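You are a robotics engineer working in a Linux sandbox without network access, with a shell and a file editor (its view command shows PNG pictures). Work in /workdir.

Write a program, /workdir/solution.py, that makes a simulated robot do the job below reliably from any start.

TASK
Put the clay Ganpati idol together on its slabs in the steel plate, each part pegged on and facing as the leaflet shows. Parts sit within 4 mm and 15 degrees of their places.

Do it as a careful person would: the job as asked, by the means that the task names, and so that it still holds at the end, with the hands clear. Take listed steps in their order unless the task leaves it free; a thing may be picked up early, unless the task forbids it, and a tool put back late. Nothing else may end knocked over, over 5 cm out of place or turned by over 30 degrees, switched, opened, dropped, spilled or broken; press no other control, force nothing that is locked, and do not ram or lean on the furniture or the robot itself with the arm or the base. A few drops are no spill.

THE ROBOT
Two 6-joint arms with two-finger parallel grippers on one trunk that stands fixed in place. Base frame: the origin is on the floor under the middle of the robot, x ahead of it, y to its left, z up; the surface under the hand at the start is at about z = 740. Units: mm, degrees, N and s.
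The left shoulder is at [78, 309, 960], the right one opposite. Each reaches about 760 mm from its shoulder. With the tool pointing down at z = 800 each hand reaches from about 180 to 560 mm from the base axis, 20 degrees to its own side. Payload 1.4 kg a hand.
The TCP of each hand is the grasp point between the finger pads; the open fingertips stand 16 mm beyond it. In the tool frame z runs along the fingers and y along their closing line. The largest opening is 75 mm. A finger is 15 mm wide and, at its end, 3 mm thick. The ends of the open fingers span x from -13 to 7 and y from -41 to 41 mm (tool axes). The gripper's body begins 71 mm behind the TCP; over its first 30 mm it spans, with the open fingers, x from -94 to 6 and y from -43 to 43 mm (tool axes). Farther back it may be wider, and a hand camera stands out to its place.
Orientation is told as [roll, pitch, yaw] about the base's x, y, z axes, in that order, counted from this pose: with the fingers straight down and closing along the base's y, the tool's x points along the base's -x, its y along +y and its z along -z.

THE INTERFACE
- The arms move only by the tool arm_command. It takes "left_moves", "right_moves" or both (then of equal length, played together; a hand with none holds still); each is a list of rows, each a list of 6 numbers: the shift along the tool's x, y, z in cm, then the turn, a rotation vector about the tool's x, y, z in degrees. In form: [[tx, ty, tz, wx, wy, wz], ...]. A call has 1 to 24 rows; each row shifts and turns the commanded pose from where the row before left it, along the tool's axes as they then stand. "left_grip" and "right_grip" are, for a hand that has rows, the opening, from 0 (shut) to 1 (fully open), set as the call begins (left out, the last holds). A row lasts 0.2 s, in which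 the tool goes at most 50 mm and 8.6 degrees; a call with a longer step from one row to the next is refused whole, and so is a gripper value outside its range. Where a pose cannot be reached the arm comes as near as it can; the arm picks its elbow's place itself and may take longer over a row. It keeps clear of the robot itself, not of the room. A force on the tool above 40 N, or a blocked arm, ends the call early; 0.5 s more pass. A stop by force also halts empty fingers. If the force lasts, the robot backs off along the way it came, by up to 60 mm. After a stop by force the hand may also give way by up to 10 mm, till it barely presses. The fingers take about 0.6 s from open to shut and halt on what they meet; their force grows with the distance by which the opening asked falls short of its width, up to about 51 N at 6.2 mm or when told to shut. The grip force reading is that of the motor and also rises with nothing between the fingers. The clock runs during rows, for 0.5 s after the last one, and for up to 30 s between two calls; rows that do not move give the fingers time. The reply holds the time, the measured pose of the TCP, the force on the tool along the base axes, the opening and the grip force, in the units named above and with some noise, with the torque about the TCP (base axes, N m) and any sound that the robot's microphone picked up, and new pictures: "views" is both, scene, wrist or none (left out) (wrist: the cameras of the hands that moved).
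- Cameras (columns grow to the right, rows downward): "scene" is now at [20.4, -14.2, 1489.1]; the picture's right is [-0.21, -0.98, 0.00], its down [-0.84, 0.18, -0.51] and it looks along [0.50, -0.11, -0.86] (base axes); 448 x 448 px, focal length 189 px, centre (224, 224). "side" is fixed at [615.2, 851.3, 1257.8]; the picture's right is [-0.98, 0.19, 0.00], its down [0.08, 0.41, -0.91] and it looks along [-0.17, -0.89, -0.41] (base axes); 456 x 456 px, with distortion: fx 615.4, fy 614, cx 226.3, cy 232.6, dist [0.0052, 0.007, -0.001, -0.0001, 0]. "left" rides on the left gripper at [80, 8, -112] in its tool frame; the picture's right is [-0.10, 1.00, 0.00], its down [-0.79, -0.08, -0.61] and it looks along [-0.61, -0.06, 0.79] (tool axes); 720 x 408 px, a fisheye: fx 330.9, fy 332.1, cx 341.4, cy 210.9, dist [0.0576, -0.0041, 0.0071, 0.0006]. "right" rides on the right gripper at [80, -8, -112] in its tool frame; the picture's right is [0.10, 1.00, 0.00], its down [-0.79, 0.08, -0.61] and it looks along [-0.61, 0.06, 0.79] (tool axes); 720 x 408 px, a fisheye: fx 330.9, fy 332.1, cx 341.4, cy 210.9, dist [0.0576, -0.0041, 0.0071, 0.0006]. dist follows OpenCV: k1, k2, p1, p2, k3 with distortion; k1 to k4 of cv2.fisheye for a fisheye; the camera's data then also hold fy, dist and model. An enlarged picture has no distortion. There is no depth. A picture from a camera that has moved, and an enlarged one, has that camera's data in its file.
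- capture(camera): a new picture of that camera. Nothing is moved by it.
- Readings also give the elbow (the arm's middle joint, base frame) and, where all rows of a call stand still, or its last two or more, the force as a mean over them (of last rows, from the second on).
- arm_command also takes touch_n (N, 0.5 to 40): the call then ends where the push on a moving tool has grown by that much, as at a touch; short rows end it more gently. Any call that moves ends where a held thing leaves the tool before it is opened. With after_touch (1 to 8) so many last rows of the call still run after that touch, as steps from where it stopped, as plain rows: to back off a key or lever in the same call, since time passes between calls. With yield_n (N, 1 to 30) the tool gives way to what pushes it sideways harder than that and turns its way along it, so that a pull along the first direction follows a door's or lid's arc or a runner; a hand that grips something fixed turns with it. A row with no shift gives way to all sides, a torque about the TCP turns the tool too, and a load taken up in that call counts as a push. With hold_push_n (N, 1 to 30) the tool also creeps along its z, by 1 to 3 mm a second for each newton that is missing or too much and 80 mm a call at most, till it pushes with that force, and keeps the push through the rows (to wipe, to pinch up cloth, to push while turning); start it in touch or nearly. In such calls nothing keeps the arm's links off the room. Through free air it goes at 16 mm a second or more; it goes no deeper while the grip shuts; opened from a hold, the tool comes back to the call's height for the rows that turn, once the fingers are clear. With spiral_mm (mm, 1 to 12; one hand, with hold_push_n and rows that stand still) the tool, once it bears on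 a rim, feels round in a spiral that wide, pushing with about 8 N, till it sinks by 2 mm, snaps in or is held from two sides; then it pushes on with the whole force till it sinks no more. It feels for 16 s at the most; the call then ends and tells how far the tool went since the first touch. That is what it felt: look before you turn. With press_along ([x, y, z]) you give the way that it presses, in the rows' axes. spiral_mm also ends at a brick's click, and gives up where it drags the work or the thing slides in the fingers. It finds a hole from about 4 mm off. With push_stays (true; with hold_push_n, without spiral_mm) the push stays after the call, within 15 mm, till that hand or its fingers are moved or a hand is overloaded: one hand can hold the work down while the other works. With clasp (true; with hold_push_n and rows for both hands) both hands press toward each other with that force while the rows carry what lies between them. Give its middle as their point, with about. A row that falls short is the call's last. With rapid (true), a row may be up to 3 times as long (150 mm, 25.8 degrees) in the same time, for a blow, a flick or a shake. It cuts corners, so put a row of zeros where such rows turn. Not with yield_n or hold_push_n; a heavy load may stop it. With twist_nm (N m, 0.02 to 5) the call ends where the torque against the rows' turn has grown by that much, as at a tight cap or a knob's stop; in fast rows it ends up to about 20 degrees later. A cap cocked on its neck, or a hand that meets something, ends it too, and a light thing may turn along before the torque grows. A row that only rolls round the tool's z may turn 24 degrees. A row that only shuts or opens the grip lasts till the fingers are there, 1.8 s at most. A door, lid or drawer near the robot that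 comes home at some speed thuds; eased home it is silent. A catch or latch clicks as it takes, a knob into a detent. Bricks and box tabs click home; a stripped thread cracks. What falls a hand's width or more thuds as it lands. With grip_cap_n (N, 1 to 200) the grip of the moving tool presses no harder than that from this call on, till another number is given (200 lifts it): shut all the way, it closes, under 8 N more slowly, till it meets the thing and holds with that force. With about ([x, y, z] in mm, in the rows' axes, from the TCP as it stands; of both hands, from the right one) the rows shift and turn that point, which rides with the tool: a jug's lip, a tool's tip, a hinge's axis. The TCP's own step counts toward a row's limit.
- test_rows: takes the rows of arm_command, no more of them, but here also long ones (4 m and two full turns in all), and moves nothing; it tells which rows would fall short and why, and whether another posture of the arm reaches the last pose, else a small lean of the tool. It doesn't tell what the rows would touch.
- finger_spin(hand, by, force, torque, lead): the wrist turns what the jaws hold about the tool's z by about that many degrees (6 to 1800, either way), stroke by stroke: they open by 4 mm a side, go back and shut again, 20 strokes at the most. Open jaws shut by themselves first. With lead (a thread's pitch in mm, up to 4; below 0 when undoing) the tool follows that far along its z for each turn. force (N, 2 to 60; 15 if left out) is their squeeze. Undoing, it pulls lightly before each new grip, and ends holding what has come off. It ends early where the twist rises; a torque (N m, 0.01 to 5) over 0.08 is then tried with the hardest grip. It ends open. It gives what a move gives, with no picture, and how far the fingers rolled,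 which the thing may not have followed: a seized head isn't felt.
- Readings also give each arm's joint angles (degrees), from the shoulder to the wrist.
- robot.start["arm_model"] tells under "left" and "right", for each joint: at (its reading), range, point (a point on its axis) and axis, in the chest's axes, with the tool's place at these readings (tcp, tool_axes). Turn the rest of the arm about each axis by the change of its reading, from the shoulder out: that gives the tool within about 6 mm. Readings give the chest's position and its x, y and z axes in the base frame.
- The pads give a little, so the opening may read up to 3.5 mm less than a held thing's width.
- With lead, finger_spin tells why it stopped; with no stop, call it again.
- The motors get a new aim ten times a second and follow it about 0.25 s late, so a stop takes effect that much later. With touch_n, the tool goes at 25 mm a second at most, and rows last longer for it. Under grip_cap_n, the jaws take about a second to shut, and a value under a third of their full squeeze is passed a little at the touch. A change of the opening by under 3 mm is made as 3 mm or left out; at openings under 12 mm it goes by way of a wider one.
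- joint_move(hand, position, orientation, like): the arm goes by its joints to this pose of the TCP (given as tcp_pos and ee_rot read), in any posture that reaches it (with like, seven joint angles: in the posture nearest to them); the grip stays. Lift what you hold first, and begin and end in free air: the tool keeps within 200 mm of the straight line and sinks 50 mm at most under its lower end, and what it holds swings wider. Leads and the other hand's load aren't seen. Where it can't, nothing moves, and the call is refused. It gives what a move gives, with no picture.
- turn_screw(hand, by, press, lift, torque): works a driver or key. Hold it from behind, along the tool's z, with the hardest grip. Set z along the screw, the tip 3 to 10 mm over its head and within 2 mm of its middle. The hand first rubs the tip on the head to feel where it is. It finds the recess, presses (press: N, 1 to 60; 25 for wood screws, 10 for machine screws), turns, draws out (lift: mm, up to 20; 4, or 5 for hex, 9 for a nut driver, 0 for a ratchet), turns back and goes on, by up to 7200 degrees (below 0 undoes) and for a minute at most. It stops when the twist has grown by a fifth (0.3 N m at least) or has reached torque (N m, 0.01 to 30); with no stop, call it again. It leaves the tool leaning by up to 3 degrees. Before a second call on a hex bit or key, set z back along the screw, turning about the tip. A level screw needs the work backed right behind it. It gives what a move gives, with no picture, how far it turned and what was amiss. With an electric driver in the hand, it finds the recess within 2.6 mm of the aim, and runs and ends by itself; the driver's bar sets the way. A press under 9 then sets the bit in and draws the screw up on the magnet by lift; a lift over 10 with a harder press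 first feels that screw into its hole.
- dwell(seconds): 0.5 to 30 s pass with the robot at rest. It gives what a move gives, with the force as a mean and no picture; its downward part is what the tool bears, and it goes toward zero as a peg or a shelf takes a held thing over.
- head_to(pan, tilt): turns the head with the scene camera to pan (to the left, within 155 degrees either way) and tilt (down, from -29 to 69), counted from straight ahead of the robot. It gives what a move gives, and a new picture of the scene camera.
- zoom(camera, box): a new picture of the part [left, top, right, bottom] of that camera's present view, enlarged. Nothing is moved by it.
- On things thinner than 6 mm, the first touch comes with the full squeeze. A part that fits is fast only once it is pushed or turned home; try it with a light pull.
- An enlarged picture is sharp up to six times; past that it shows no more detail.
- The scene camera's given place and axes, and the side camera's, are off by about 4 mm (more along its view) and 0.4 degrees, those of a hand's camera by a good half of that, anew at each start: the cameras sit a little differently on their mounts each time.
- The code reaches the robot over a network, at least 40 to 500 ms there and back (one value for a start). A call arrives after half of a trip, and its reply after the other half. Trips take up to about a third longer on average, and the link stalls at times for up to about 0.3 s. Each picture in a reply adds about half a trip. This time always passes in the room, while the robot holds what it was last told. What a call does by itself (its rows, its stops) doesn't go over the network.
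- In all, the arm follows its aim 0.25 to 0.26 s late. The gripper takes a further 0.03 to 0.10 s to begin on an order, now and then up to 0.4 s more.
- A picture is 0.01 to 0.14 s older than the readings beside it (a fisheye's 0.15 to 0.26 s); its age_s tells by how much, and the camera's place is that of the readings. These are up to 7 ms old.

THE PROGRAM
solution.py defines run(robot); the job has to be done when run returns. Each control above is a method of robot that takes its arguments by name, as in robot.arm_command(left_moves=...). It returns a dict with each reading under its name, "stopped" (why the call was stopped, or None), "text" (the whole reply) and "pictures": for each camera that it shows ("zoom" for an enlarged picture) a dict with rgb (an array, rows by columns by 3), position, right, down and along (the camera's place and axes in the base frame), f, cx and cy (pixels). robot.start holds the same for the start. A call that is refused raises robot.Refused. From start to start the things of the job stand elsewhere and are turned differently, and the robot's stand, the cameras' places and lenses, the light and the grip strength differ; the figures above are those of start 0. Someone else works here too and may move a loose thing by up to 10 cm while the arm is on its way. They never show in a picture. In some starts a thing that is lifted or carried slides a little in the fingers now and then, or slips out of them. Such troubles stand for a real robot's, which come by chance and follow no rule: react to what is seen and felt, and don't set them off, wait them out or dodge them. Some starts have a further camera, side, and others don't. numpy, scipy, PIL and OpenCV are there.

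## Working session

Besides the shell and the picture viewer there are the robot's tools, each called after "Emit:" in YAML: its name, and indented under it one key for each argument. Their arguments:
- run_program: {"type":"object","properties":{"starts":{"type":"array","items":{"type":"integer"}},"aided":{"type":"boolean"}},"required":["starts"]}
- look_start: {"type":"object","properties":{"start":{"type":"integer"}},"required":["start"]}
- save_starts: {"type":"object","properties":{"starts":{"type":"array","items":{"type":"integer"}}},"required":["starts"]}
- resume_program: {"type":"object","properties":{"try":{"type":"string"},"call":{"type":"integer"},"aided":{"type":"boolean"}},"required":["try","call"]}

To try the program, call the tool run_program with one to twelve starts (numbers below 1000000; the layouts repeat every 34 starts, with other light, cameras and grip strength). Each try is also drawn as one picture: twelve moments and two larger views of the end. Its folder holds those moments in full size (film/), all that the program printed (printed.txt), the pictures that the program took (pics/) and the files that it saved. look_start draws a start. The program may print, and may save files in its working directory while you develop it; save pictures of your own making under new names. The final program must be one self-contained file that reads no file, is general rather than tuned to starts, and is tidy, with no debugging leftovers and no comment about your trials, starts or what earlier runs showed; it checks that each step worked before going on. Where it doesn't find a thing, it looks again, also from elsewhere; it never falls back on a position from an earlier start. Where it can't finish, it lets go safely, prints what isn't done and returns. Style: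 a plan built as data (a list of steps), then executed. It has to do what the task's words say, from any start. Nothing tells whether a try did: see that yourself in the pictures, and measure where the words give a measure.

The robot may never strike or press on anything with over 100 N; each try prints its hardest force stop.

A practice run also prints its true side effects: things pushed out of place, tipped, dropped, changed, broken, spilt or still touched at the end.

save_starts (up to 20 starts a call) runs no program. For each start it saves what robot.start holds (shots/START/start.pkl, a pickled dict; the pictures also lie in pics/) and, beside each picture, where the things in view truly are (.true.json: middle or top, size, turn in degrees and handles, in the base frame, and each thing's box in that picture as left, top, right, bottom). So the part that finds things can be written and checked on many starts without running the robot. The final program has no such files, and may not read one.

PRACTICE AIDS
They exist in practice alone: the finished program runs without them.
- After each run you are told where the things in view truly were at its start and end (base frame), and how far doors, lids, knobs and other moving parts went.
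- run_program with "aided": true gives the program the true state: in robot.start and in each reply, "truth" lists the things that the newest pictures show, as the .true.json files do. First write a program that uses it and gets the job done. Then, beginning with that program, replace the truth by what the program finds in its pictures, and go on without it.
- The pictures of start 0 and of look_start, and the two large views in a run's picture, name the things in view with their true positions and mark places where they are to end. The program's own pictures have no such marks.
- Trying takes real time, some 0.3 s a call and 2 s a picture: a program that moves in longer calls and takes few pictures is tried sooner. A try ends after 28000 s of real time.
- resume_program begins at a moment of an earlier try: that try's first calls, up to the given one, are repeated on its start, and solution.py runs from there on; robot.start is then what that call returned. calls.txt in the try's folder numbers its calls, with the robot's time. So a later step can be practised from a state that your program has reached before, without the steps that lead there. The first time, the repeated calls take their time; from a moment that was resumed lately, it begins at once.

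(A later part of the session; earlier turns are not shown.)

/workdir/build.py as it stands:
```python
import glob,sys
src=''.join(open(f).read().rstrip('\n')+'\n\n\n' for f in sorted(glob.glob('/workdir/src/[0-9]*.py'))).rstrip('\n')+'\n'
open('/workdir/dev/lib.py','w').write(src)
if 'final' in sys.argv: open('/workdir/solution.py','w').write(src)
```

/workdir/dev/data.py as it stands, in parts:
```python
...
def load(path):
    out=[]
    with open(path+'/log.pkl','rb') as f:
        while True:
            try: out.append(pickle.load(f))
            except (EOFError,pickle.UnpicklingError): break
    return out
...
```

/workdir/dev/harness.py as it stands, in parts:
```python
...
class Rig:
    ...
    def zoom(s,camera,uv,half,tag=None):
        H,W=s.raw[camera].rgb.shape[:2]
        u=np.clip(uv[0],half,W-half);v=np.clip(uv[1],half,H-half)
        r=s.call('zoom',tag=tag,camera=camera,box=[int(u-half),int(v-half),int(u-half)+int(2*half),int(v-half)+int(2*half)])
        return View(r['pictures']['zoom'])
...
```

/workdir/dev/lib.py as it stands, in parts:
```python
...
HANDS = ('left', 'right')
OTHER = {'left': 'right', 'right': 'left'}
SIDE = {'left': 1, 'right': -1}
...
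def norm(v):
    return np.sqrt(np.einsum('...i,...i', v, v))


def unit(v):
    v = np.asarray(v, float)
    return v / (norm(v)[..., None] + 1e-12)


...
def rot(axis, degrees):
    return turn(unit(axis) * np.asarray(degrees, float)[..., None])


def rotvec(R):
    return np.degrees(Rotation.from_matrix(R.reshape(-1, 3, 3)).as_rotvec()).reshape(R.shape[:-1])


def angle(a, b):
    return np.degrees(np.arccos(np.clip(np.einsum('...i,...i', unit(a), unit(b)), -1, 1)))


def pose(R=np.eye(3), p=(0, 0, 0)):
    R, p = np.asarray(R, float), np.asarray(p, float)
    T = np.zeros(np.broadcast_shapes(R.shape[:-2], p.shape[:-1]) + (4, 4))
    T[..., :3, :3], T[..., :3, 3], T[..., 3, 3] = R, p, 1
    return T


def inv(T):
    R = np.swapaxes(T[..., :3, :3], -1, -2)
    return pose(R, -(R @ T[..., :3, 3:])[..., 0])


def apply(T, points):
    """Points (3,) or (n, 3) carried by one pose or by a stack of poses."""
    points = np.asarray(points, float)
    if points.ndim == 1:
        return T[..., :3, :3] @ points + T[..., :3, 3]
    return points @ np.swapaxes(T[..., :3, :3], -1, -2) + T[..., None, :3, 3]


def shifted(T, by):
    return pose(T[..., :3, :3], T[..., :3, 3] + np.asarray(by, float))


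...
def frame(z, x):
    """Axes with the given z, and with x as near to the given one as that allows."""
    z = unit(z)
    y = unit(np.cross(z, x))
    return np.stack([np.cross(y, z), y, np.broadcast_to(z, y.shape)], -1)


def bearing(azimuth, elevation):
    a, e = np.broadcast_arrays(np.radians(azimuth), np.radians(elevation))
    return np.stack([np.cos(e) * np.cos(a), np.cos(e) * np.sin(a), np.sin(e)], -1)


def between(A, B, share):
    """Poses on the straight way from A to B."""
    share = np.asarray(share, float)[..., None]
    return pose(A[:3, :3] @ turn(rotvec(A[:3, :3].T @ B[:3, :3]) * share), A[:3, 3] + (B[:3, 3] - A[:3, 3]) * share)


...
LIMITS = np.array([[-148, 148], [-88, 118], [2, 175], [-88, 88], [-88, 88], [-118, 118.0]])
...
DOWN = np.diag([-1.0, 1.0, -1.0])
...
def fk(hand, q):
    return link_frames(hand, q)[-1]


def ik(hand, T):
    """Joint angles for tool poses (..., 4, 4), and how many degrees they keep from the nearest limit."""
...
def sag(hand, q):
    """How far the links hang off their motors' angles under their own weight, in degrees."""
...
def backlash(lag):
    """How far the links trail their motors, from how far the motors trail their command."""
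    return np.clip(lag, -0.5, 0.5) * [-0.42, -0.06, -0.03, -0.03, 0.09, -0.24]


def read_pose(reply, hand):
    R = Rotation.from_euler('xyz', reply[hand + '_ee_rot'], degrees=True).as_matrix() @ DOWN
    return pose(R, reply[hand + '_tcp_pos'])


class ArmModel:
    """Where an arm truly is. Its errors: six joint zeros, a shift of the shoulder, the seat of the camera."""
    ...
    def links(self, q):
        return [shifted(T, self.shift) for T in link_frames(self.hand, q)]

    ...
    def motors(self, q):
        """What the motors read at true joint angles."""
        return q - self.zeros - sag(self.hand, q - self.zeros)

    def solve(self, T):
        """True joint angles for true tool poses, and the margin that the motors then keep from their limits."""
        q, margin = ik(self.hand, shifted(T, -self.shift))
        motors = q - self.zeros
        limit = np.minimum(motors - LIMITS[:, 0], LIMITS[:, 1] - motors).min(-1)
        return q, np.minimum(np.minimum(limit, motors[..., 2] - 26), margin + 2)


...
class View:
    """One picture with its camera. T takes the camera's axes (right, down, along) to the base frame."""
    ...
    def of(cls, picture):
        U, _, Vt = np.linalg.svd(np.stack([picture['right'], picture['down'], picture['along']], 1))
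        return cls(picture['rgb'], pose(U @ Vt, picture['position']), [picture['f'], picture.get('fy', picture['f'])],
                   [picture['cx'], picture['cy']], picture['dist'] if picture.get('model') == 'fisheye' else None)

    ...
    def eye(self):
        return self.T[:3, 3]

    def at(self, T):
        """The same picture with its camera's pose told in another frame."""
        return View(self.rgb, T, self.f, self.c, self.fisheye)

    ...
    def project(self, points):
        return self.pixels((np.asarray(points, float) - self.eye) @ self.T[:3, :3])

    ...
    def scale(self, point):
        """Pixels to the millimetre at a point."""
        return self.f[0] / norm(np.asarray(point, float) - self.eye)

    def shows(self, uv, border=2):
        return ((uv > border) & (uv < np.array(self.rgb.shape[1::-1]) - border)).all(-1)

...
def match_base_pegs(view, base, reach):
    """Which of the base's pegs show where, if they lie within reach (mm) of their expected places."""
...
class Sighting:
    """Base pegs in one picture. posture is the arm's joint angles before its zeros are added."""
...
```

View /workdir/tmp/a.png

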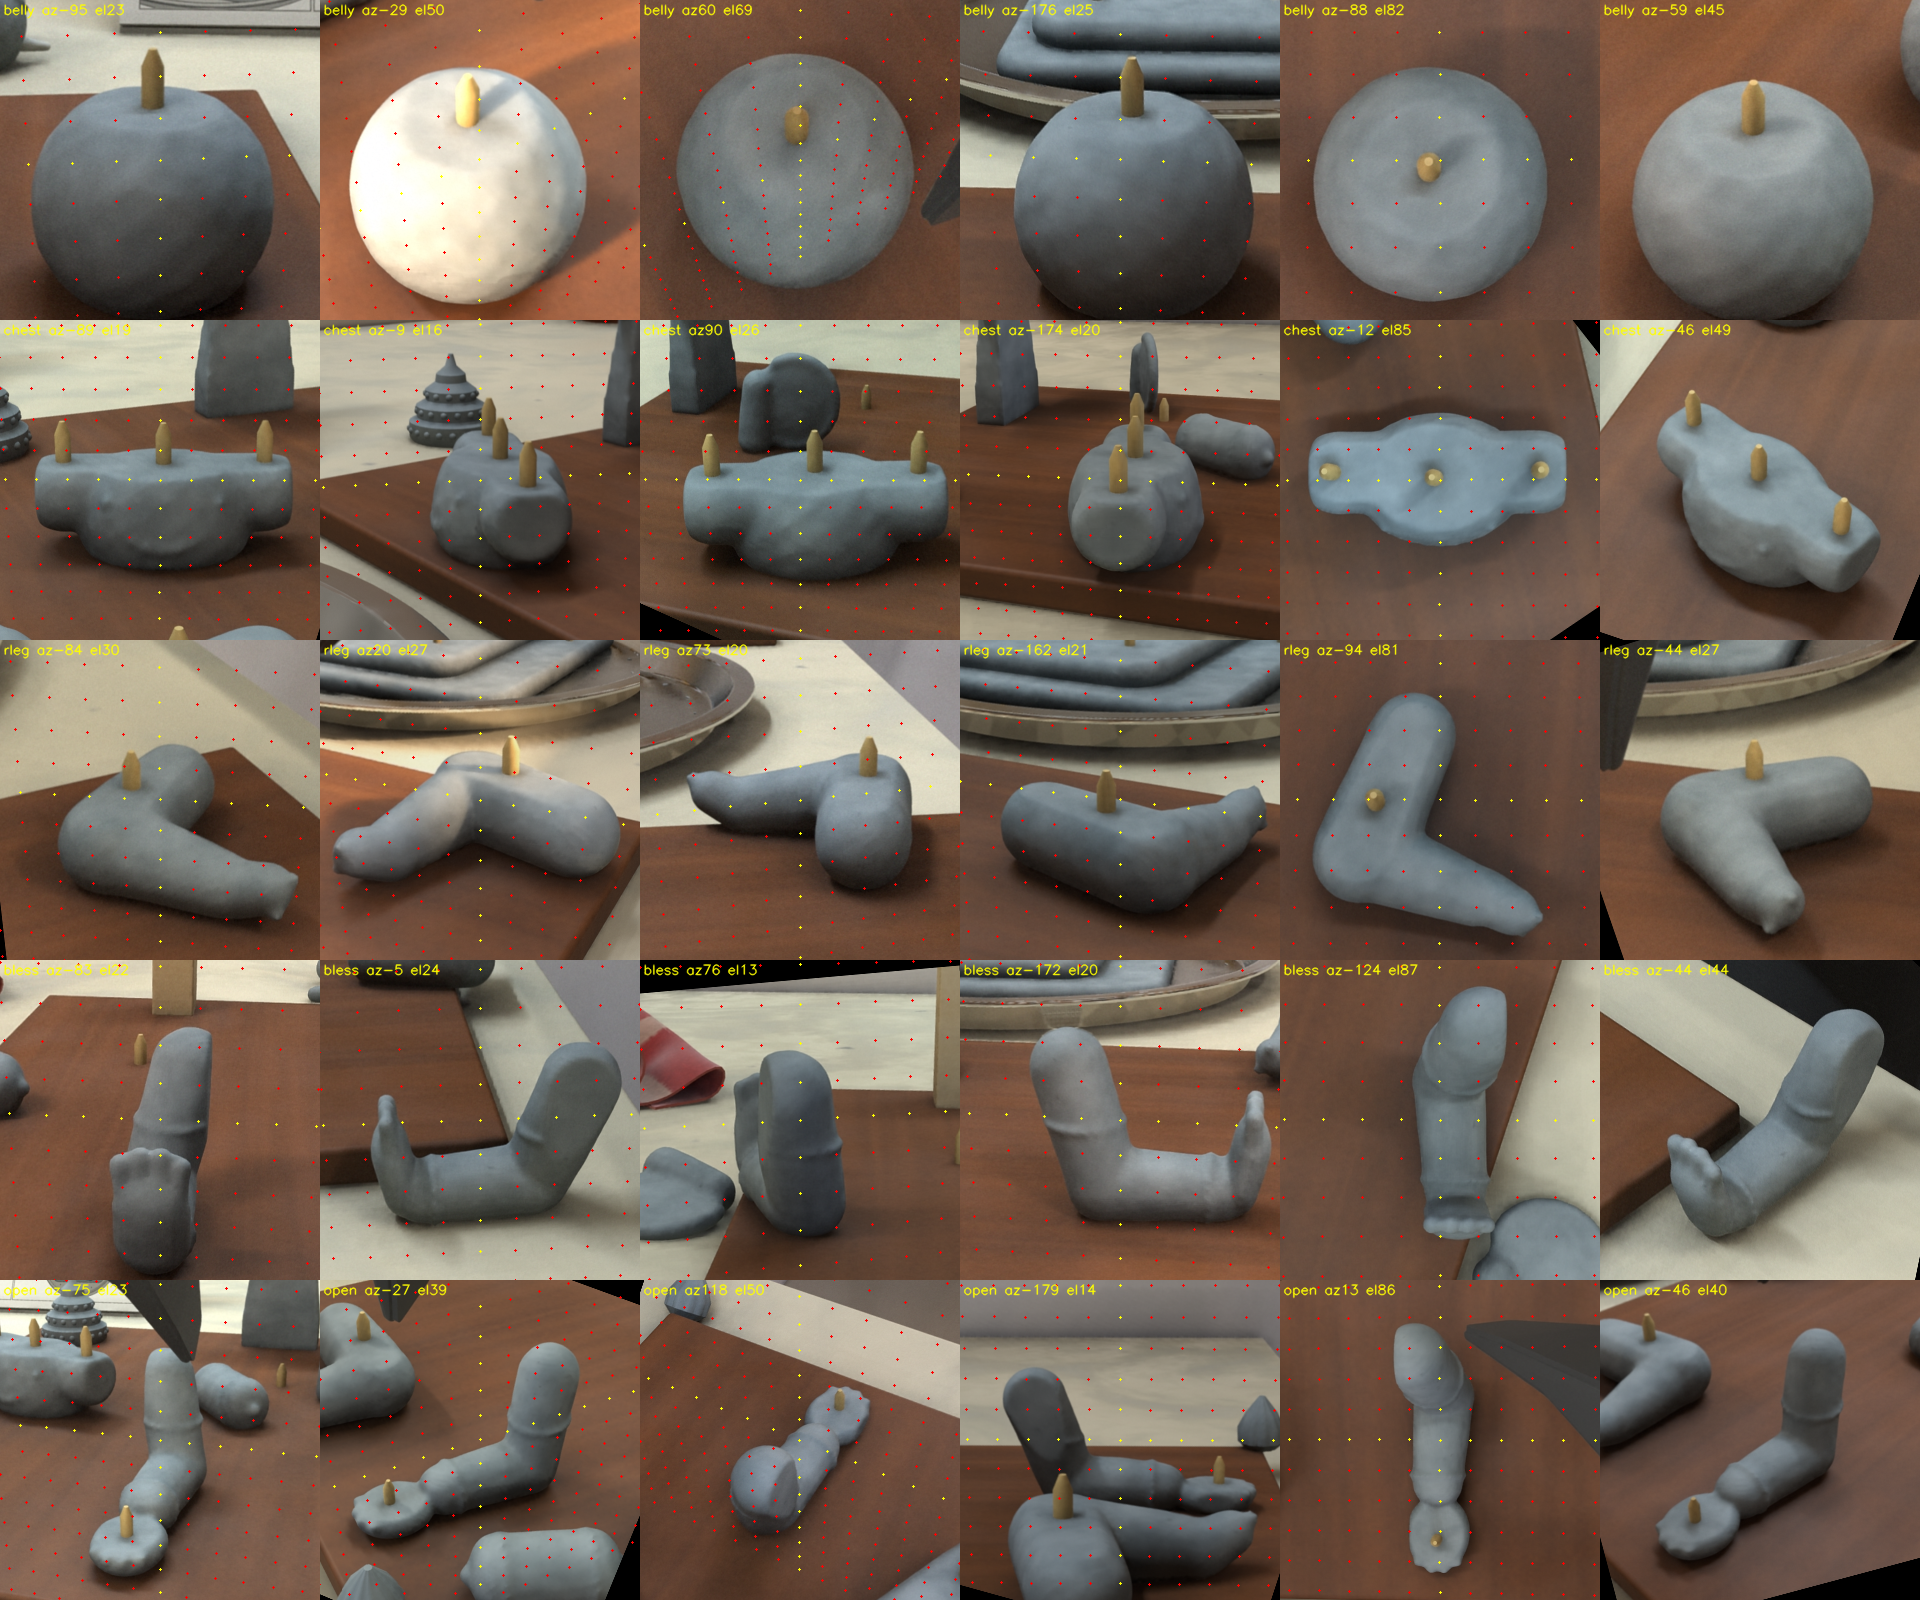

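```bash
cd /workdir; python tmp/v.py bolster ear head crown modak mouse
```

```text
(no output)
```

View /workdir/tmp/a.png

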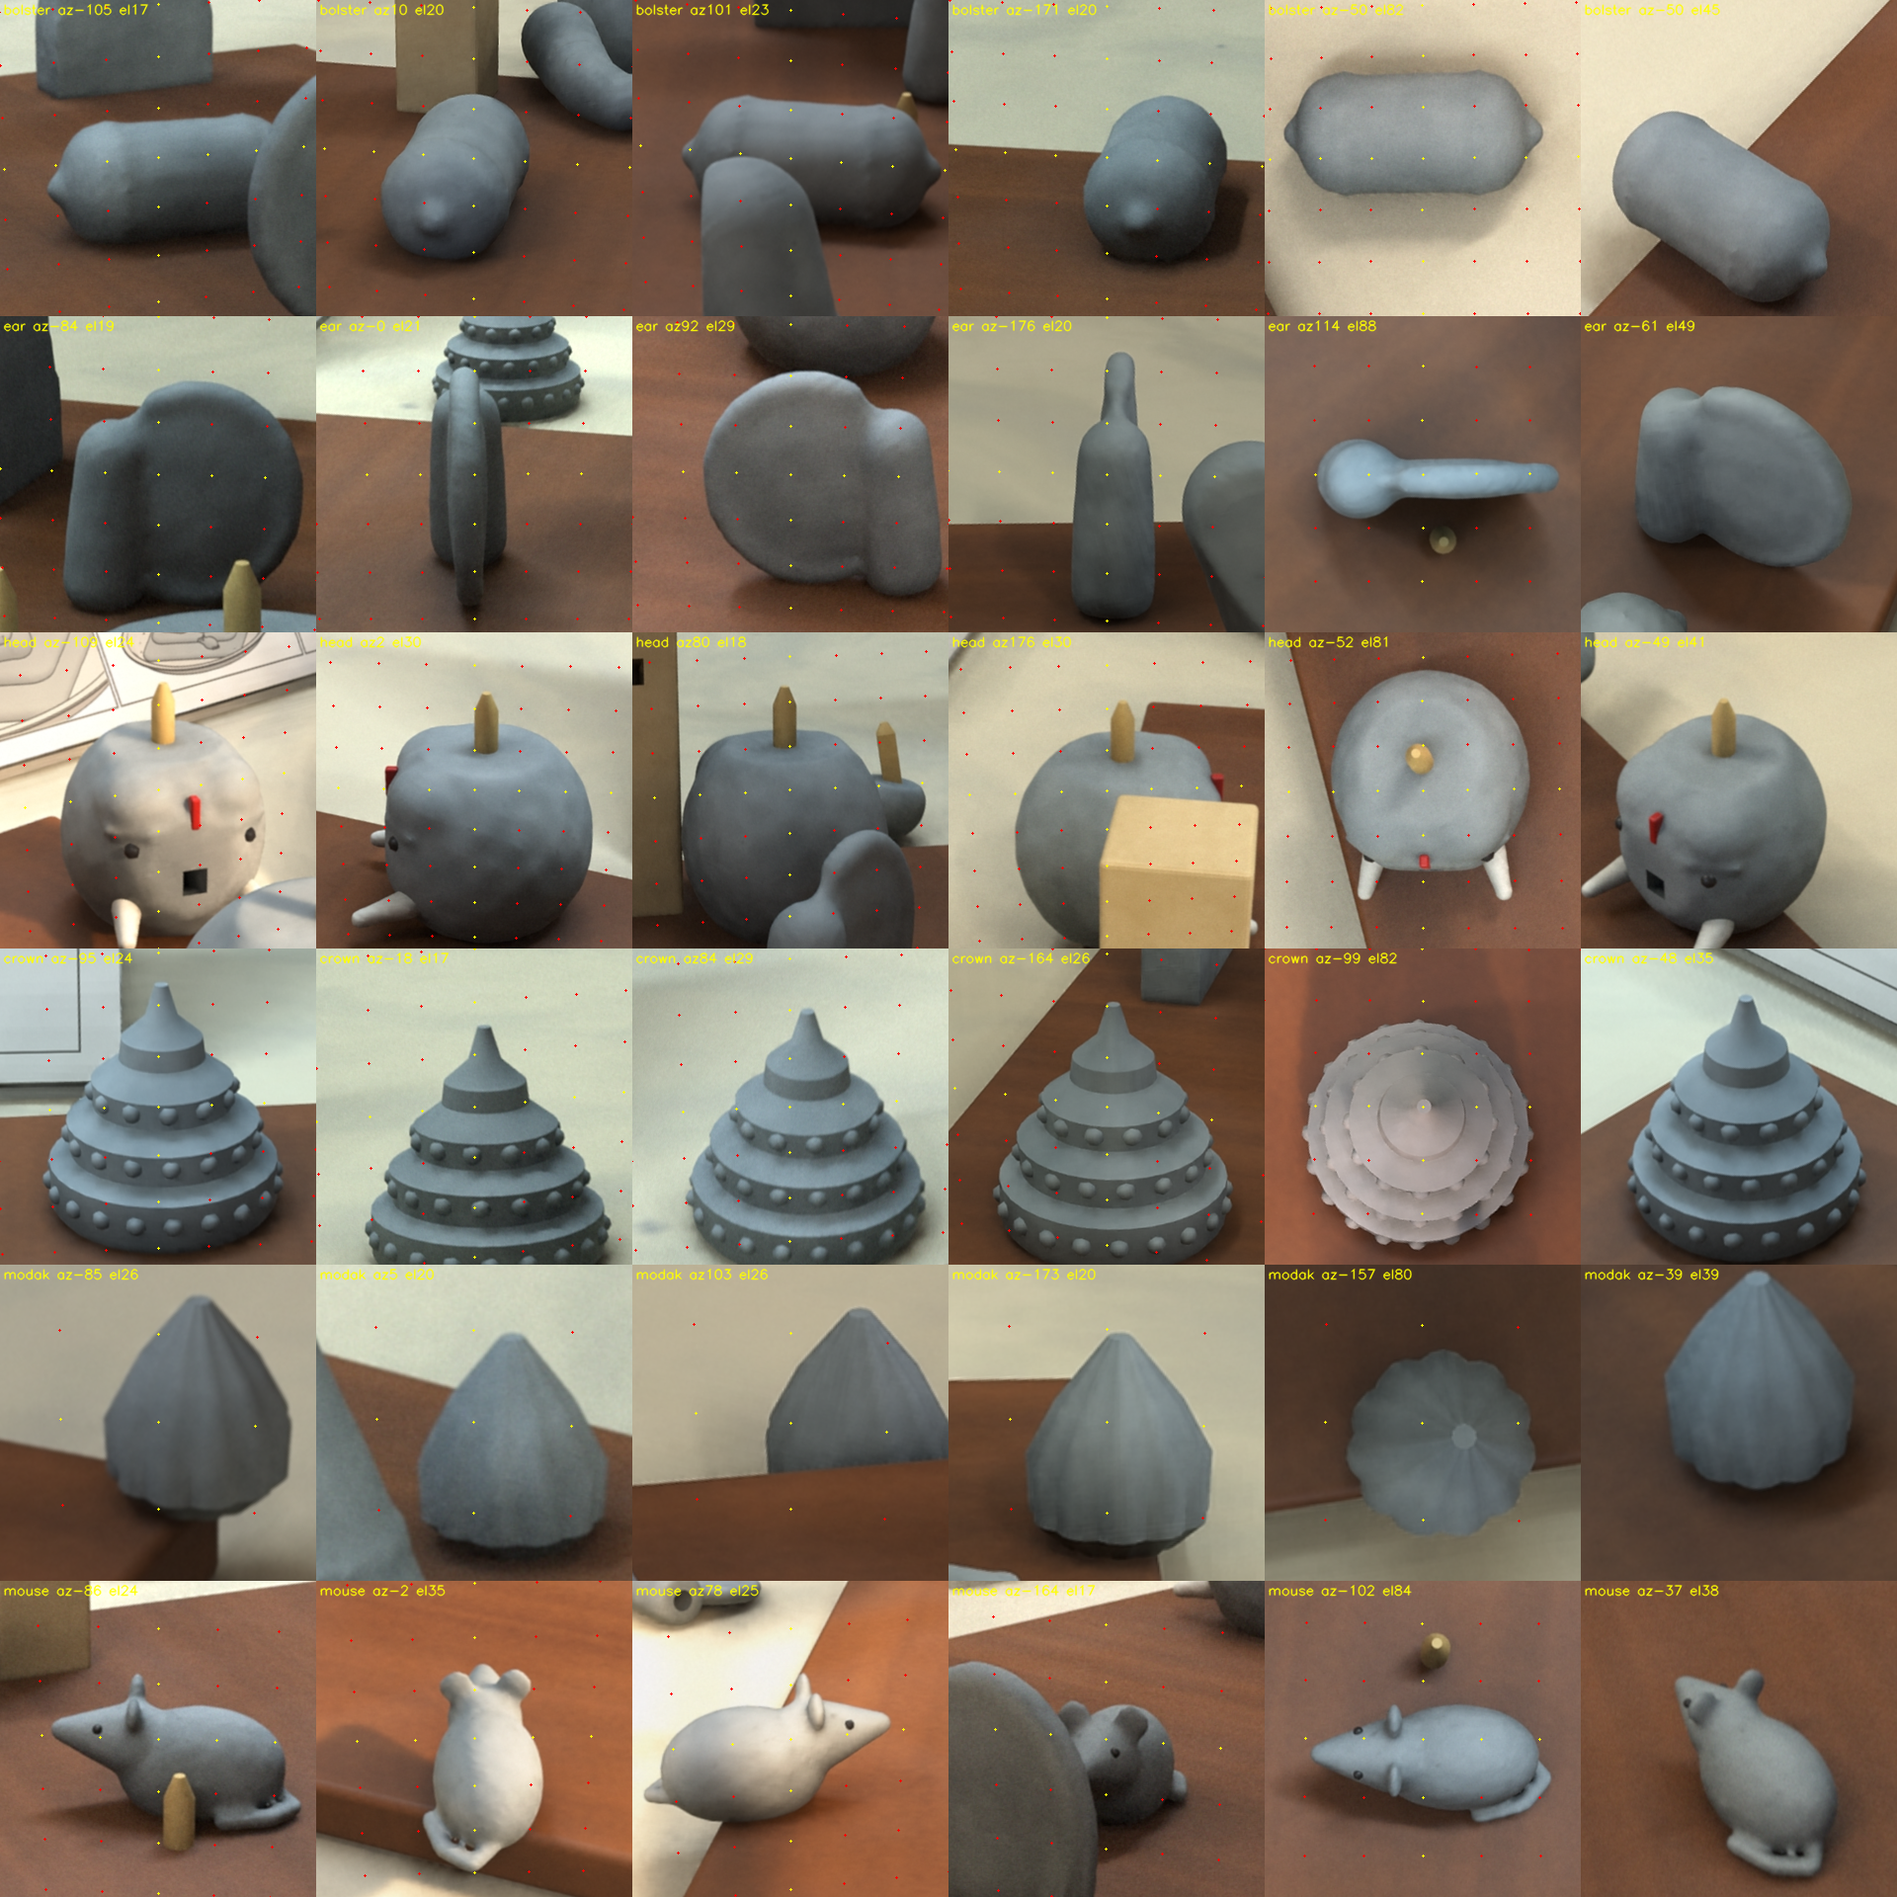

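```bash
cd /workdir/src; cat > 60_arm.py <<'E'
# ======================================================================== driving one arm

FRICTION = np.array([0.12, 0.33, 0.27, 0.25, 0.2, 0.22])
STILL = [0.0] * 6


def rows_through(poses, mm):
    """arm_command rows that lead through the poses; those that a single row can span are left out."""
    def cost(A, B):
        return max(norm(B[:3, 3] - A[:3, 3]) / mm, norm(rotvec(A[:3, :3].T @ B[:3, :3])) / min(8.0, mm / 4))

    stations = [poses[0]]
    for here, beyond in zip(poses[1:], [*poses[2:], None]):
        if beyond is None or cost(stations[-1], beyond) > 1:
            count = max(1, int(np.ceil(cost(stations[-1], here))))
            stations += list(between(stations[-1], here, np.arange(1, count + 1) / count))
    steps = inv(np.array(stations[:-1])) @ np.array(stations[1:])
    return np.c_[steps[:, :3, 3] / 10, rotvec(steps[:, :3, :3])].tolist(), stations[1:]


class Arm:
    """One arm, moved in true joint angles and true poses. aim is the pose that its motors were last told."""

    def __init__(self, robot, hand):
        self.robot, self.hand = robot, hand
        self.lens = View.of(robot.start['pictures'][hand])
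        self.aim = read_pose(robot.start, hand)
        self.model = ArmModel(hand, inv(self.aim) @ self.lens.T)
        self.note(robot.start)

    def note(self, reply):
        self.motors = ik(self.hand, read_pose(reply, self.hand))[0]
        self.gap = reply[self.hand + '_finger_gap']
        self.force = np.array(reply.get(self.hand + '_mean force', reply[self.hand + '_ft_force']))

    @property
    def lag(self):
        return ik(self.hand, self.aim)[0] - self.motors

    @property
    def posture(self):
        return self.motors + sag(self.hand, self.motors) + backlash(self.lag)

    @property
    def q(self):
        return self.posture + self.model.zeros

    @property
    def tool(self):
        return self.model.tool(self.q)

    def call(self, rows, grip=None, **options):
        if grip is not None:
            options[self.hand + '_grip'] = float(np.clip(grip / 75, 0, 1))
        reply = self.robot.arm_command(**{self.hand + '_moves': rows}, **options)
        self.note(reply)
        return reply

    def send(self, aims, still=0, mm=45, **options):
        """Leads the motors' aim through the poses. Gives why the arm was stopped, if it was."""
        rows, stations = rows_through([self.aim, *aims], mm)
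        rows += [STILL] * still
        for first in range(0, len(rows), 24):
            self.aim = stations[min(first + 23, len(stations) - 1)]
            stopped = self.call(rows[first:first + 24], **options)['stopped']
            if stopped:
                self.aim = fk(self.hand, self.motors)
                return stopped
        return None

    def follow(self, path, **options):
        """Goes through true joint angles (n, 6)."""
        return self.send(fk(self.hand, self.model.motors(np.asarray(path))), **options)

    def steer(self, T, **options):
        """A short step to a true pose that makes up for the friction and for how far the joints are off."""
        wanted = self.model.motors(self.model.solve(T)[0]) - backlash(self.lag)
        miss, lag = wanted - self.motors, self.lag
        push = np.sign(miss) * np.maximum(np.sign(miss) * lag, 0.7 * FRICTION)
        return self.send([fk(self.hand, wanted + np.where(abs(miss) > 0.06, push, lag))], **options)

    def wait(self, rows=3, **options):
        return self.call([STILL] * rows, **options)

    def look(self, centre, radius):
        """An enlarged picture of a ball round a point; None if the camera doesn't see it."""
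        view = enlarge(self.robot, self.hand, self.lens.at(self.tool @ self.model.mount), centre, radius)
        if view is None:
            return None
        self.motors = ik(self.hand, view.T @ inv(self.model.nominal_mount))[0]
        return view.at(self.tool @ self.model.mount)


def enlarge(robot, camera, lens, centre, radius):
    height, width = lens.rgb.shape[:2]
    uv = lens.project(centre)
    if not lens.shows(uv):
        return None
    half = int(np.clip(radius * lens.scale(centre), width / 12, height / 2))
    left, top = (int(np.clip(middle - half, 0, size - 2 * half)) for middle, size in zip(uv, (width, height)))
    return View.of(robot.zoom(camera=camera, box=[left, top, left + 2 * half, top + 2 * half])['pictures']['zoom'])
E
cd ..; python build.py; cat > dev/rec.py <<'E'
import pickle,cv2,numpy as np
class Rec:
    """Wraps the robot and logs every call."""
    def __init__(s,robot):
        s.r=robot; s.start=robot.start; s.Refused=robot.Refused; s.n=0; s.tag=None; s.last=robot.start; s.keep('start',{},robot.start)
    def keep(s,name,args,r):
        e={k:v for k,v in r.items() if k!='pictures'}
        e['pictures']={k:{**p,'rgb':cv2.imencode('.png',p['rgb'])[1]} for k,p in r.get('pictures',{}).items()}
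        e.update(_name=name,_args=args,_tag=s.tag,_n=s.n); s.put(e)
    def put(s,e):
        with open('log.pkl','ab') as f: pickle.dump(e,f)
    def mark(s,**k): s.put(dict(_name='mark',_tag=s.tag,_n=s.n,pictures={},**k))
    def say(s,*a):
        with open('say.txt','a') as f: print(s.n,'t%.0f'%s.last.get('t',0),*a,file=f)
    def __getattr__(s,name):
        def f(**a):
            r=getattr(s.r,name)(**a); s.n+=1
            if 't' in r and 'left_tcp_pos' in r: s.last=r
            s.keep(name,a,r); return r
        return f
E
cat > dev/xp.py <<'E'
import sys; sys.path.insert(0,'/workdir/dev')
from lib import *
from rec import Rec
np.set_printoptions(precision=1,suppress=True,linewidth=200)
HAND=np.array([[0,y,z,14] for y in(-42,42) for z in(2,-22)]+[[x,y,-55,28] for x in(-15,-60) for y in(-45,45)]+[[x,y,-88,24] for x in(-15,-75) for y in(-35,35)]+[[-44,0,-120,36],[-44,0,-165,38],[-95,0,-195,45],[-44,0,-215,42],[80,0,-112,26],[30,0,-118,16]],float)
def balls(a,q):
    F=a.model.links(q); P=[apply(F[-1],HAND[:,:3]),apply(F[2],np.linspace([20,0,50],[245,0,60],5)),apply(F[1],np.linspace([0,0,0],[0,0,264],4))]
    return np.concatenate(P,-2),np.r_[HAND[:,3],[45]*5,[50]*4]
class X_:
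    def __init__(s,robot,seed=0):
        s.r=Rec(robot); s.arm={h:Arm(s.r,h) for h in HANDS}; s.truth=robot.start['truth']; b=s.truth[0]; s.base=pose(rot(Z,b['yaw']),[*b['centre'][:2],740]); s.rng=np.random.default_rng(seed)
        s.halo=np.array(s.truth[8]['centre'])+[236,-13,0]; s.post=np.array(s.truth[1]['centre'])+[110,140,0]; s.floor=815; s.tall=[]
    def ok(s,h,q,low=None):
        P,r=balls(s.arm[h],q); o=s.arm[OTHER[h]]; Q,rr=balls(o,o.q); n=len(HAND)+5
        good=(norm(P[...,:,None,:]-Q)-r[:,None]-rr).min((-1,-2))>18
        P=P[...,:n,:]; r=r[:n]; need=np.full(P.shape[:-1],float(low or s.floor))
        if not low:
            need[norm(P[...,:2]-s.halo[:2])<110+r]=930; need[norm(P[...,:2]-s.post[:2])<80+r]=850
        for c,rad,z in s.tall: need=np.where(norm(P[...,:2]-c[:2])<rad+r,np.maximum(need,z),need)
        rel=P-s.base[:3,3]
        good&=~((rel[...,0]+r>140+0.4*np.clip(rel[...,2]-20,0,300))&(abs(rel[...,1])<260+r)&(rel[...,2]<330+r)).any(-1)
        good&=(P[...,2]-r>need).all(-1)&(P[...,1]-r>-730).all(-1)&((P[...,0]-r>110)|(abs(P[...,1])-r>380))[...,:len(HAND)].all(-1)
        return good
    def route(s,h,q,tries=300):
        q0=s.arm[h].q
        def line(a,b): return np.linspace(a,b,int(abs(a-b).max()/3)+2)[1:]
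        if s.ok(h,line(q0,q)).all(): return line(q0,q)
        for k in range(tries):
            m=np.clip((q0+q)/2+s.rng.normal(0,10+k/6,6),LIMITS[:,0]+8,LIMITS[:,1]-8); p=np.r_[line(q0,m),line(m,q)]
            if m[2]>35 and s.ok(h,p).all(): return p
    def go(s,h,T,tries=300,**k):
        q,m=s.arm[h].model.solve(T); p=s.route(h,q,tries) if m>2 else None
        if p is None: return False
        st=s.arm[h].follow(p,**k)
        if st: s.r.say('STOP',st)
        return True
    def line(s,h,T,**k):
        a=s.arm[h]; return a.follow(a.model.solve(between(a.tool,T,np.linspace(0,1,8)[1:]))[0],**k)
    def park(s,h):
        a=s.arm[h]; q=np.array([SIDE[h]*100,-10,105,75,0,0.]); p=s.route(h,q)
        a.follow(p if p is not None else np.linspace(a.q,q,30))
    def cams(s,h,target,n,dist,el,axis=None,cone=90):
        a=s.arm[h]; r=s.rng; d=bearing(r.uniform(0,360,n),r.uniform(*el,n))
        if axis is not None: d=d[angle(d,axis)<cone]; n=len(d)
        R=frame(-d,r.normal(size=(n,3)))@rot(X,-r.uniform(12,20,n)); T=pose(R,target+d*r.uniform(*dist,n)[:,None])@inv(a.model.mount)
        q,m=a.model.solve(T); k=m>5; T=T[k]; q=q[k]; return T[s.ok(h,q)] if len(T) else T
    def calibrate(s,n=9):
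        S=[]; s.r.tag='cal'
        for h in HANDS: s.park(h)
        for h in HANDS:
            a=s.arm[h]; k=0
            for T in s.cams(h,s.base[:3,3]+[0,0,25],4000,(190,400 if h=='left' else 320),(22,88)):
                if not s.go(h,T,tries=20,still=3): continue
                v=a.look(s.base[:3,3]+[0,0,25],125); m=match_base_pegs(v,s.base,50)
                if m: S.append(Sighting(h,v,a.posture,*m)); k+=1
                if k>=n: break
            s.park(h)
        M={h:s.arm[h].model for h in HANDS}; B,_,miss=calibrate(S,M,s.base,np.eye(4)); s.W=B@inv(s.base); s.base=B
        s.r.say('cal',miss); s.r.mark(errors={h:M[h].errors for h in HANDS},W=s.W,base=B)
    def part(s,i):
        t=s.truth[i]; return s.W@pose(rot(Z,t['yaw']),t['centre'])
    def settle(s,h,T,n=4,tol=.5):
        a=s.arm[h]; out=[]
        for _ in range(n):
            e=a.tool[:3,3]-T[:3,3]; out.append(e)
            if norm(e)<tol: break
            a.steer(T,still=2)
        else: out.append(a.tool[:3,3]-T[:3,3])
        s.r.say('settle',*out)
    def grasps(s,h,P,point,close,width,tilts=(0,15,25,35)):
        a=s.arm[h]; out=[]
        for t in tilts:
          for sg in(1,-1):
            for tt in {t,-t}:
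              y=P[:3,:3]@unit(close)*sg; z=rot(y,tt)@-Z; T=pose(np.stack([np.cross(y,z),y,z],1),apply(P,point)); 
              low=apply(T,[[7,0,16],[-8,0,16]])[:,2].min(); floor=P[2,3]-s.height/2
              T=shifted(T,-z*max(0,floor+3.5-low)/-z[2]); m=min(a.model.solve(T)[1],a.model.solve(shifted(T,(0,0,75)))[1])
              if m>4: out.append((t-m/10,T))
        return [T for _,T in sorted(out,key=lambda o:o[0])]
    def pick(s,h,i,cap=20):
        point,close,width=GR[i]; s.height=s.truth[i]['size'][2]; P=s.part(i); a=s.arm[h]
        for T in s.grasps(h,P,point,close,width):
            if not s.go(h,shifted(T,(0,0,max(75,845-T[2,3]))),grip=min(75,width+20)): continue
            s.line(h,shifted(T,(0,0,6)),still=2,mm=20); s.settle(h,T,2,1.)
            r=a.wait(8,grip=0,grip_cap_n=cap); s.r.say('grip',i,a.gap,r[h+'_finger_force'],a.force,r['stopped']); G=inv(a.tool)@P; s.at=a.tool
            st=s.line(h,shifted(T,(0,0,20)),still=2,mm=5); s.r.say('lift',st,a.gap,a.force)
            s.line(h,shifted(T,(0,0,max(75,860-T[2,3]))),mm=20,still=2); s.r.say('up',a.gap,a.force); return G
GR={1:((0,0,-4),X,56),2:((0,0,-4),Y,44),3:((-12,10,-3),(.92,-.38,0),25),7:((12,10,-3),(.92,.38,0),25),4:((3,17,4),X,20),8:((-3,26,4),X,20),5:((0,0,2),Y,23),9:((0,0,2),Y,23),6:((5,0,5),Y,10),10:((5,0,5),Y,10),11:((0,3,-3),X,45),13:((0,0,-8),X,43),14:((0,0,0),X,19),15:((3,0,0),Y,18)}
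E
cat > solution.py <<'E'
import sys; sys.path.insert(0,'/workdir/dev')
from xp import *
def run(robot):
    x=X_(robot); x.calibrate(); r=x.r
    for h,parts in (('right',[9,2,7,8,10,14,13]),('left',[1,3,4,11,15])):
        a,o=x.arm[h],x.arm[OTHER[h]]
        show=pose(frame([.45,-SIDE[h],-.12],[0,0,1.]),[370,SIDE[h]*40,990])
        def shots(c,rad,n,cone,dist,el,axis,**k):
            m=0
            for T in x.cams(o.hand,c,6000,dist,el,axis,cone):
                if not x.go(o.hand,T,tries=10,still=3): continue
                v=o.look(c,rad); r.mark(T=v.T,tool=a.tool,gap=a.gap,**k); m+=1
                if m>=n: break
        for i in parts:
            if x.truth[i]['tilt']>8: continue
            r.tag=('pick',i); G=x.pick(h,i)
            if G is None: r.say('no grasp',i); continue
            r.tag=('own',i); v=a.look(apply(a.tool@G,(0,0,0)),60); r.mark(T=v.T,tool=a.tool,G=G,gap=a.gap,i=i)
            if x.go(h,show,still=3):
                r.tag=('show',i); c=apply(a.tool@G,(0,0,0)); down=-(a.tool@G)[:3,2]
                shots(c,55,2,25,(170,230),(-89,89),down,G=G,i=i); shots(c,55,3,90,(170,230),(-89,89),down,G=G,i=i)
                x.go(o.hand,pose(DOWN,(250,SIDE[o.hand]*420,980)))
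            r.tag=('back',i); x.go(h,shifted(x.at,(0,0,max(75,860-x.at[2,3])))); x.line(h,shifted(x.at,(0,0,16)),still=2,mm=20); x.settle(h,shifted(x.at,(0,0,14)))
            st=x.line(h,shifted(x.at,(0,0,-2)),mm=3,touch_n=8); r.say('put',st,a.tool[:3,3]-x.at[:3,3],a.force)
            a.wait(5,grip=a.gap+16); x.line(h,shifted(x.at,(0,0,max(75,860-x.at[2,3]))),mm=20)
        if h=='left':
            r.tag='gripper'
            for roll in (0,90,-90):
              for grip in (75,25):
                T=pose(frame([.9,-.35,-.1],[0,0,1.])@rot(Z,roll),[470,110,1000])
                if not x.go(h,T,still=4,grip=grip): continue
                c=apply(a.tool,(-20,0,-45)); shots(c,110,2,22,(200,300),(-89,89),unit([-.35,-.9,0]))
        x.park(h); x.park(o.hand)
E
python - <<'E'
import json
for s in range(20):
    T=json.load(open(f'/workdir/shots/{s}/pics/000_scene.true.json'))['things']
    print(s,[ (t['name'][:5],int(t['centre'][0]),int(t['centre'][1]),t['tilt']) for t in T if t['name'] in('idol base','elephant head','crown','right leg','trunk','little mouse')])
E
```

```text
0 [('idol ', 475, -196, 0), ('right', 274, 16, 25), ('eleph', 685, 66, 0), ('trunk', 516, 125, 101), ('crown', 679, -526, 0), ('littl', 303, 221, 0)]
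1 [('idol ', 518, -149, 0), ('right', 348, 61, 0), ('eleph', 626, 53, 0), ('trunk', 744, 140, 101), ('crown', 706, -455, 0), ('littl', 387, 348, 0)]
2 [('idol ', 515, -148, 0), ('right', 388, 127, 0), ('eleph', 688, 221, 10), ('trunk', 563, 211, 101), ('crown', 623, -360, 0), ('littl', 472, 271, 0)]
3 [('idol ', 533, -240, 0), ('right', 385, -35, 0), ('eleph', 727, 42, 0), ('trunk', 623, 149, 88), ('crown', 732, -547, 0), ('littl', 550, 118, 0)]
4 [('idol ', 414, -251, 0), ('right', 242, -27, 36), ('eleph', 515, -34, 0), ('trunk', 589, 123, 101), ('crown', 540, -465, 0), ('littl', 448, 101, 0)]
5 [('idol ', 427, -147, 0), ('right', 298, 97, 0), ('eleph', 559, 152, 0), ('trunk', 551, 252, 61), ('crown', 523, -360, 0), ('littl', 375, 195, 0)]
6 [('idol ', 433, -140, 0), ('right', 237, 76, 18), ('eleph', 544, 154, 0), ('trunk', 614, 92, 101), ('crown', 517, -352, 0), ('littl', 245, 351, 0)]
7 [('idol ', 481, -247, 0), ('right', 357, 7, 0), ('eleph', 605, -39, 0), ('trunk', 604, 83, 77), ('crown', 656, -494, 0), ('littl', 425, 209, 19)]
8 [('idol ', 510, -90, 0), ('right', 370, 135, 0), ('eleph', 648, 155, 0), ('trunk', 756, 282, 101), ('crown', 623, -310, 0), ('littl', 461, 399, 0)]
9 [('idol ', 433, -140, 0), ('right', 290, 125, 0), ('eleph', 539, 141, 0), ('trunk', 631, 272, 101), ('crown', 527, -346, 0), ('littl', 411, 270, 0)]
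10 [('idol ', 409, -252, 0), ('right', 259, 18, 0), ('eleph', 543, 12, 0), ('trunk', 599, 187, 101), ('crown', 624, -515, 0), ('littl', 433, 124, 0)]
11 [('idol ', 476, -238, 0), ('right', 315, -7, 0), ('eleph', 544, 104, 0), ('trunk', 633, 89, 54), ('crown', 666, -513, 0), ('littl', 356, 145, 0)]
12 [('idol ', 524, -137, 0), ('right', 350, 164, 0), ('eleph', 655, 131, 0), ('trunk', 751, 234, 101), ('crown', 735, -451, 0), ('littl', 490, 188, 0)]
13 [('idol ', 422, -149, 0), ('right', 268, 84, 0), ('eleph', 505, 60, 0), ('trunk', 517, 169, 88), ('crown', 523, -360, 0), ('littl', 283, 361, 0)]
14 [('idol ', 417, -181, 0), ('right', 285, 65, 0), ('eleph', 585, 87, 27), ('trunk', 586, 205, 53), ('crown', 612, -498, 0), ('littl', 268, 179, 0)]
15 [('idol ', 489, -80, 0), ('right', 333, 133, 21), ('eleph', 723, 237, 0), ('trunk', 656, 230, 69), ('crown', 621, -314, 0), ('littl', 361, 363, 0)]
16 [('idol ', 417, -243, 0), ('right', 292, -18, 0), ('eleph', 608, 103, 0), ('trunk', 600, -5, 105), ('crown', 523, -460, 0), ('littl', 348, 161, 0)]
17 [('idol ', 504, -144, 0), ('right', 395, 106, 0), ('eleph', 617, 186, 0), ('trunk', 706, 161, 101), ('crown', 623, -360, 0), ('littl', 521, 344, 0)]
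18 [('idol ', 433, -190, 0), ('right', 242, 94, 24), ('eleph', 621, 167, 0), ('trunk', 502, 242, 101), ('crown', 514, -418, 0), ('littl', 462, 259, 106)]
19 [('idol ', 483, -140, 0), ('right', 333, 86, 0), ('eleph', 559, 54, 0), ('trunk', 714, 110, 101), ('crown', 656, -416, 0), ('littl', 413, 282, 0)]
```

Emit:
run_program:
  starts: [9,13,5]
  aided: true

```text
start 9: the program ran to its end; ended at 393 s after 174 calls; force stops 0; side effects: none; picture: runs/009_start9/film.png
truly, at the start (base frame, mm): idol base middle [433.0, -140.0, 760.0], turned -90.0 degrees; belly ball middle [428.0, 90.0, 780.0], turned -90.0 degrees; chest piece middle [412.0, -381.0, 773.0], turned 6.0 degrees; right leg middle [290.0, 125.0, 769.0], turned -77.0 degrees; blessing arm middle [284.0, 232.0, 776.0], turned -67.0 degrees; bolster middle [400.0, 332.0, 751.0], turned 57.0 degrees; ear middle [268.0, 366.0, 745.0], turned 46.0 degrees; left leg middle [311.0, -376.0, 769.0], turned -95.0 degrees; open-handed arm middle [307.0, -471.0, 776.0], turned -89.0 degrees; bolster middle [406.0, -486.0, 763.0], turned -5.0 degrees; ear middle [483.0, -519.0, 773.0], turned -109.0 degrees; elephant head middle [539.0, 141.0, 778.0], turned 104.0 degrees; trunk middle [631.0, 272.0, 756.0], turned 132.0 degrees; crown middle [527.0, -346.0, 774.0], turned -89.0 degrees; little modak middle [331.0, -556.0, 763.0], turned 106.0 degrees; little mouse middle [411.0, 270.0, 761.0], turned 57.0 degrees
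truly, at the end (base frame, mm): idol base middle [433.0, -140.0, 760.0], turned -90.0 degrees; belly ball middle [428.0, 91.0, 780.0], turned -90.0 degrees; chest piece middle [412.0, -381.0, 773.0], turned 6.0 degrees; right leg middle [291.0, 126.0, 769.0], turned -76.0 degrees; blessing arm middle [286.0, 229.0, 776.0], turned -65.0 degrees; bolster middle [400.0, 332.0, 751.0], turned 57.0 degrees; ear middle [268.0, 366.0, 745.0], turned 46.0 degrees; left leg middle [309.0, -379.0, 769.0], turned -97.0 degrees; open-handed arm middle [304.0, -467.0, 776.0], turned -90.0 degrees; bolster middle [406.0, -486.0, 763.0], turned -5.0 degrees; ear middle [483.0, -519.0, 773.0], turned -109.0 degrees; elephant head middle [539.0, 141.0, 778.0], turned 104.0 degrees; trunk middle [631.0, 272.0, 756.0], turned 132.0 degrees; crown middle [527.0, -346.0, 774.0], turned -89.0 degrees; little modak middle [331.0, -557.0, 763.0], turned 106.0 degrees; little mouse middle [415.0, 269.0, 761.0], turned 63.0 degrees

start 13: the program ran to its end; ended at 471 s after 216 calls; force stops 0; side effects: none; picture: runs/009_start13/film.png
truly, at the start (base frame, mm): idol base middle [422.0, -149.0, 760.0], turned -91.0 degrees; belly ball middle [428.0, 90.0, 780.0], turned -90.0 degrees; chest piece middle [428.0, -385.0, 773.0], turned -78.0 degrees; right leg middle [268.0, 84.0, 769.0], turned 159.0 degrees; blessing arm middle [406.0, 272.0, 776.0], turned 175.0 degrees; bolster middle [369.0, 349.0, 751.0], turned 153.0 degrees; ear middle [280.0, 248.0, 773.0], turned -142.0 degrees; left leg middle [300.0, -369.0, 769.0], turned 6.0 degrees; open-handed arm middle [302.0, -481.0, 776.0], turned -90.0 degrees; bolster middle [396.0, -491.0, 763.0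], turned -119.0 degrees; ear middle [453.0, -520.0, 773.0], turned -90.0 degrees; elephant head middle [505.0, 60.0, 778.0], turned -3.0 degrees; trunk middle [517.0, 169.0, 771.0], turned -41.0 degrees; crown middle [523.0, -360.0, 774.0], turned -90.0 degrees; little modak middle [383.0, -548.0, 763.0], turned -11.0 degrees; little mouse middle [283.0, 361.0, 749.0], turned -58.0 degrees
truly, at the end (base frame, mm): idol base middle [422.0, -149.0, 760.0], turned -91.0 degrees; belly ball middle [427.0, 91.0, 780.0], turned -90.0 degrees; chest piece middle [428.0, -385.0, 773.0], turned -78.0 degrees; right leg middle [270.0, 80.0, 769.0], turned 161.0 degrees; blessing arm middle [405.0, 271.0, 776.0], turned -177.0 degrees; bolster middle [369.0, 349.0, 751.0], turned 153.0 degrees; ear middle [280.0, 248.0, 773.0], turned -142.0 degrees; left leg middle [303.0, -370.0, 769.0], turned 9.0 degrees; open-handed arm middle [301.0, -479.0, 776.0], turned -93.0 degrees; bolster middle [396.0, -491.0, 763.0], turned -119.0 degrees; ear middle [453.0, -520.0, 773.0], turned -90.0 degrees; elephant head middle [506.0, 59.0, 778.0], turned -2.0 degrees; trunk middle [517.0, 169.0, 771.0], turned -41.0 degrees; crown middle [523.0, -360.0, 774.0], turned -90.0 degrees; little modak middle [383.0, -548.0, 763.0], turned -11.0 degrees; little mouse middle [285.0, 362.0, 749.0], turned -56.0 degrees

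start 5: the program ran to its end; ended at 478 s after 225 calls; force stops 0; side effects: none; picture: runs/009_start5/film.png
truly, at the start (base frame, mm): idol base middle [427.0, -147.0, 760.0], turned -88.0 degrees; belly ball middle [428.0, 90.0, 780.0], turned -90.0 degrees; chest piece middle [459.0, -457.0, 773.0], turned 90.0 degrees; right leg middle [298.0, 97.0, 769.0], turned 148.0 degrees; blessing arm middle [347.0, 341.0, 764.0], turned -73.0 degrees; bolster middle [479.0, 305.0, 757.0], turned 96.0 degrees; ear middle [223.0, 214.0, 750.0], turned -137.0 degrees; left leg middle [281.0, -399.0, 769.0], turned -21.0 degrees; open-handed arm middle [302.0, -481.0, 776.0], turned -90.0 degrees; bolster middle [302.0, -529.0, 763.0], turned -21.0 degrees; ear middle [351.0, -538.0, 773.0], turned -95.0 degrees; elephant head middle [559.0, 152.0, 778.0], turned -78.0 degrees; trunk middle [551.0, 252.0, 763.0], turned 74.0 degrees; crown middle [523.0, -360.0, 774.0], turned -90.0 degrees; little modak middle [252.0, -516.0, 763.0], turned -99.0 degrees; little mouse middle [375.0, 195.0, 761.0], turned -158.0 degrees
truly, at the end (base frame, mm): idol base middle [427.0, -147.0, 760.0], turned -88.0 degrees; belly ball middle [428.0, 90.0, 780.0], turned -90.0 degrees; chest piece middle [459.0, -457.0, 773.0], turned 90.0 degrees; right leg middle [300.0, 99.0, 769.0], turned 146.0 degrees; blessing arm middle [348.0, 336.0, 764.0], turned -74.0 degrees; bolster middle [479.0, 305.0, 757.0], turned 96.0 degrees; ear middle [223.0, 214.0, 750.0], turned -137.0 degrees; left leg middle [283.0, -401.0, 769.0], turned -19.0 degrees; open-handed arm middle [303.0, -478.0, 776.0], turned -92.0 degrees; bolster middle [303.0, -529.0, 763.0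], turned -21.0 degrees; ear middle [354.0, -542.0, 773.0], turned -91.0 degrees; elephant head middle [559.0, 152.0, 778.0], turned -78.0 degrees; trunk middle [551.0, 252.0, 763.0], turned 74.0 degrees; crown middle [523.0, -360.0, 774.0], turned -90.0 degrees; little modak middle [253.0, -517.0, 763.0], turned -99.0 degrees; little mouse middle [378.0, 192.0, 761.0], turned -156.0 degrees
```

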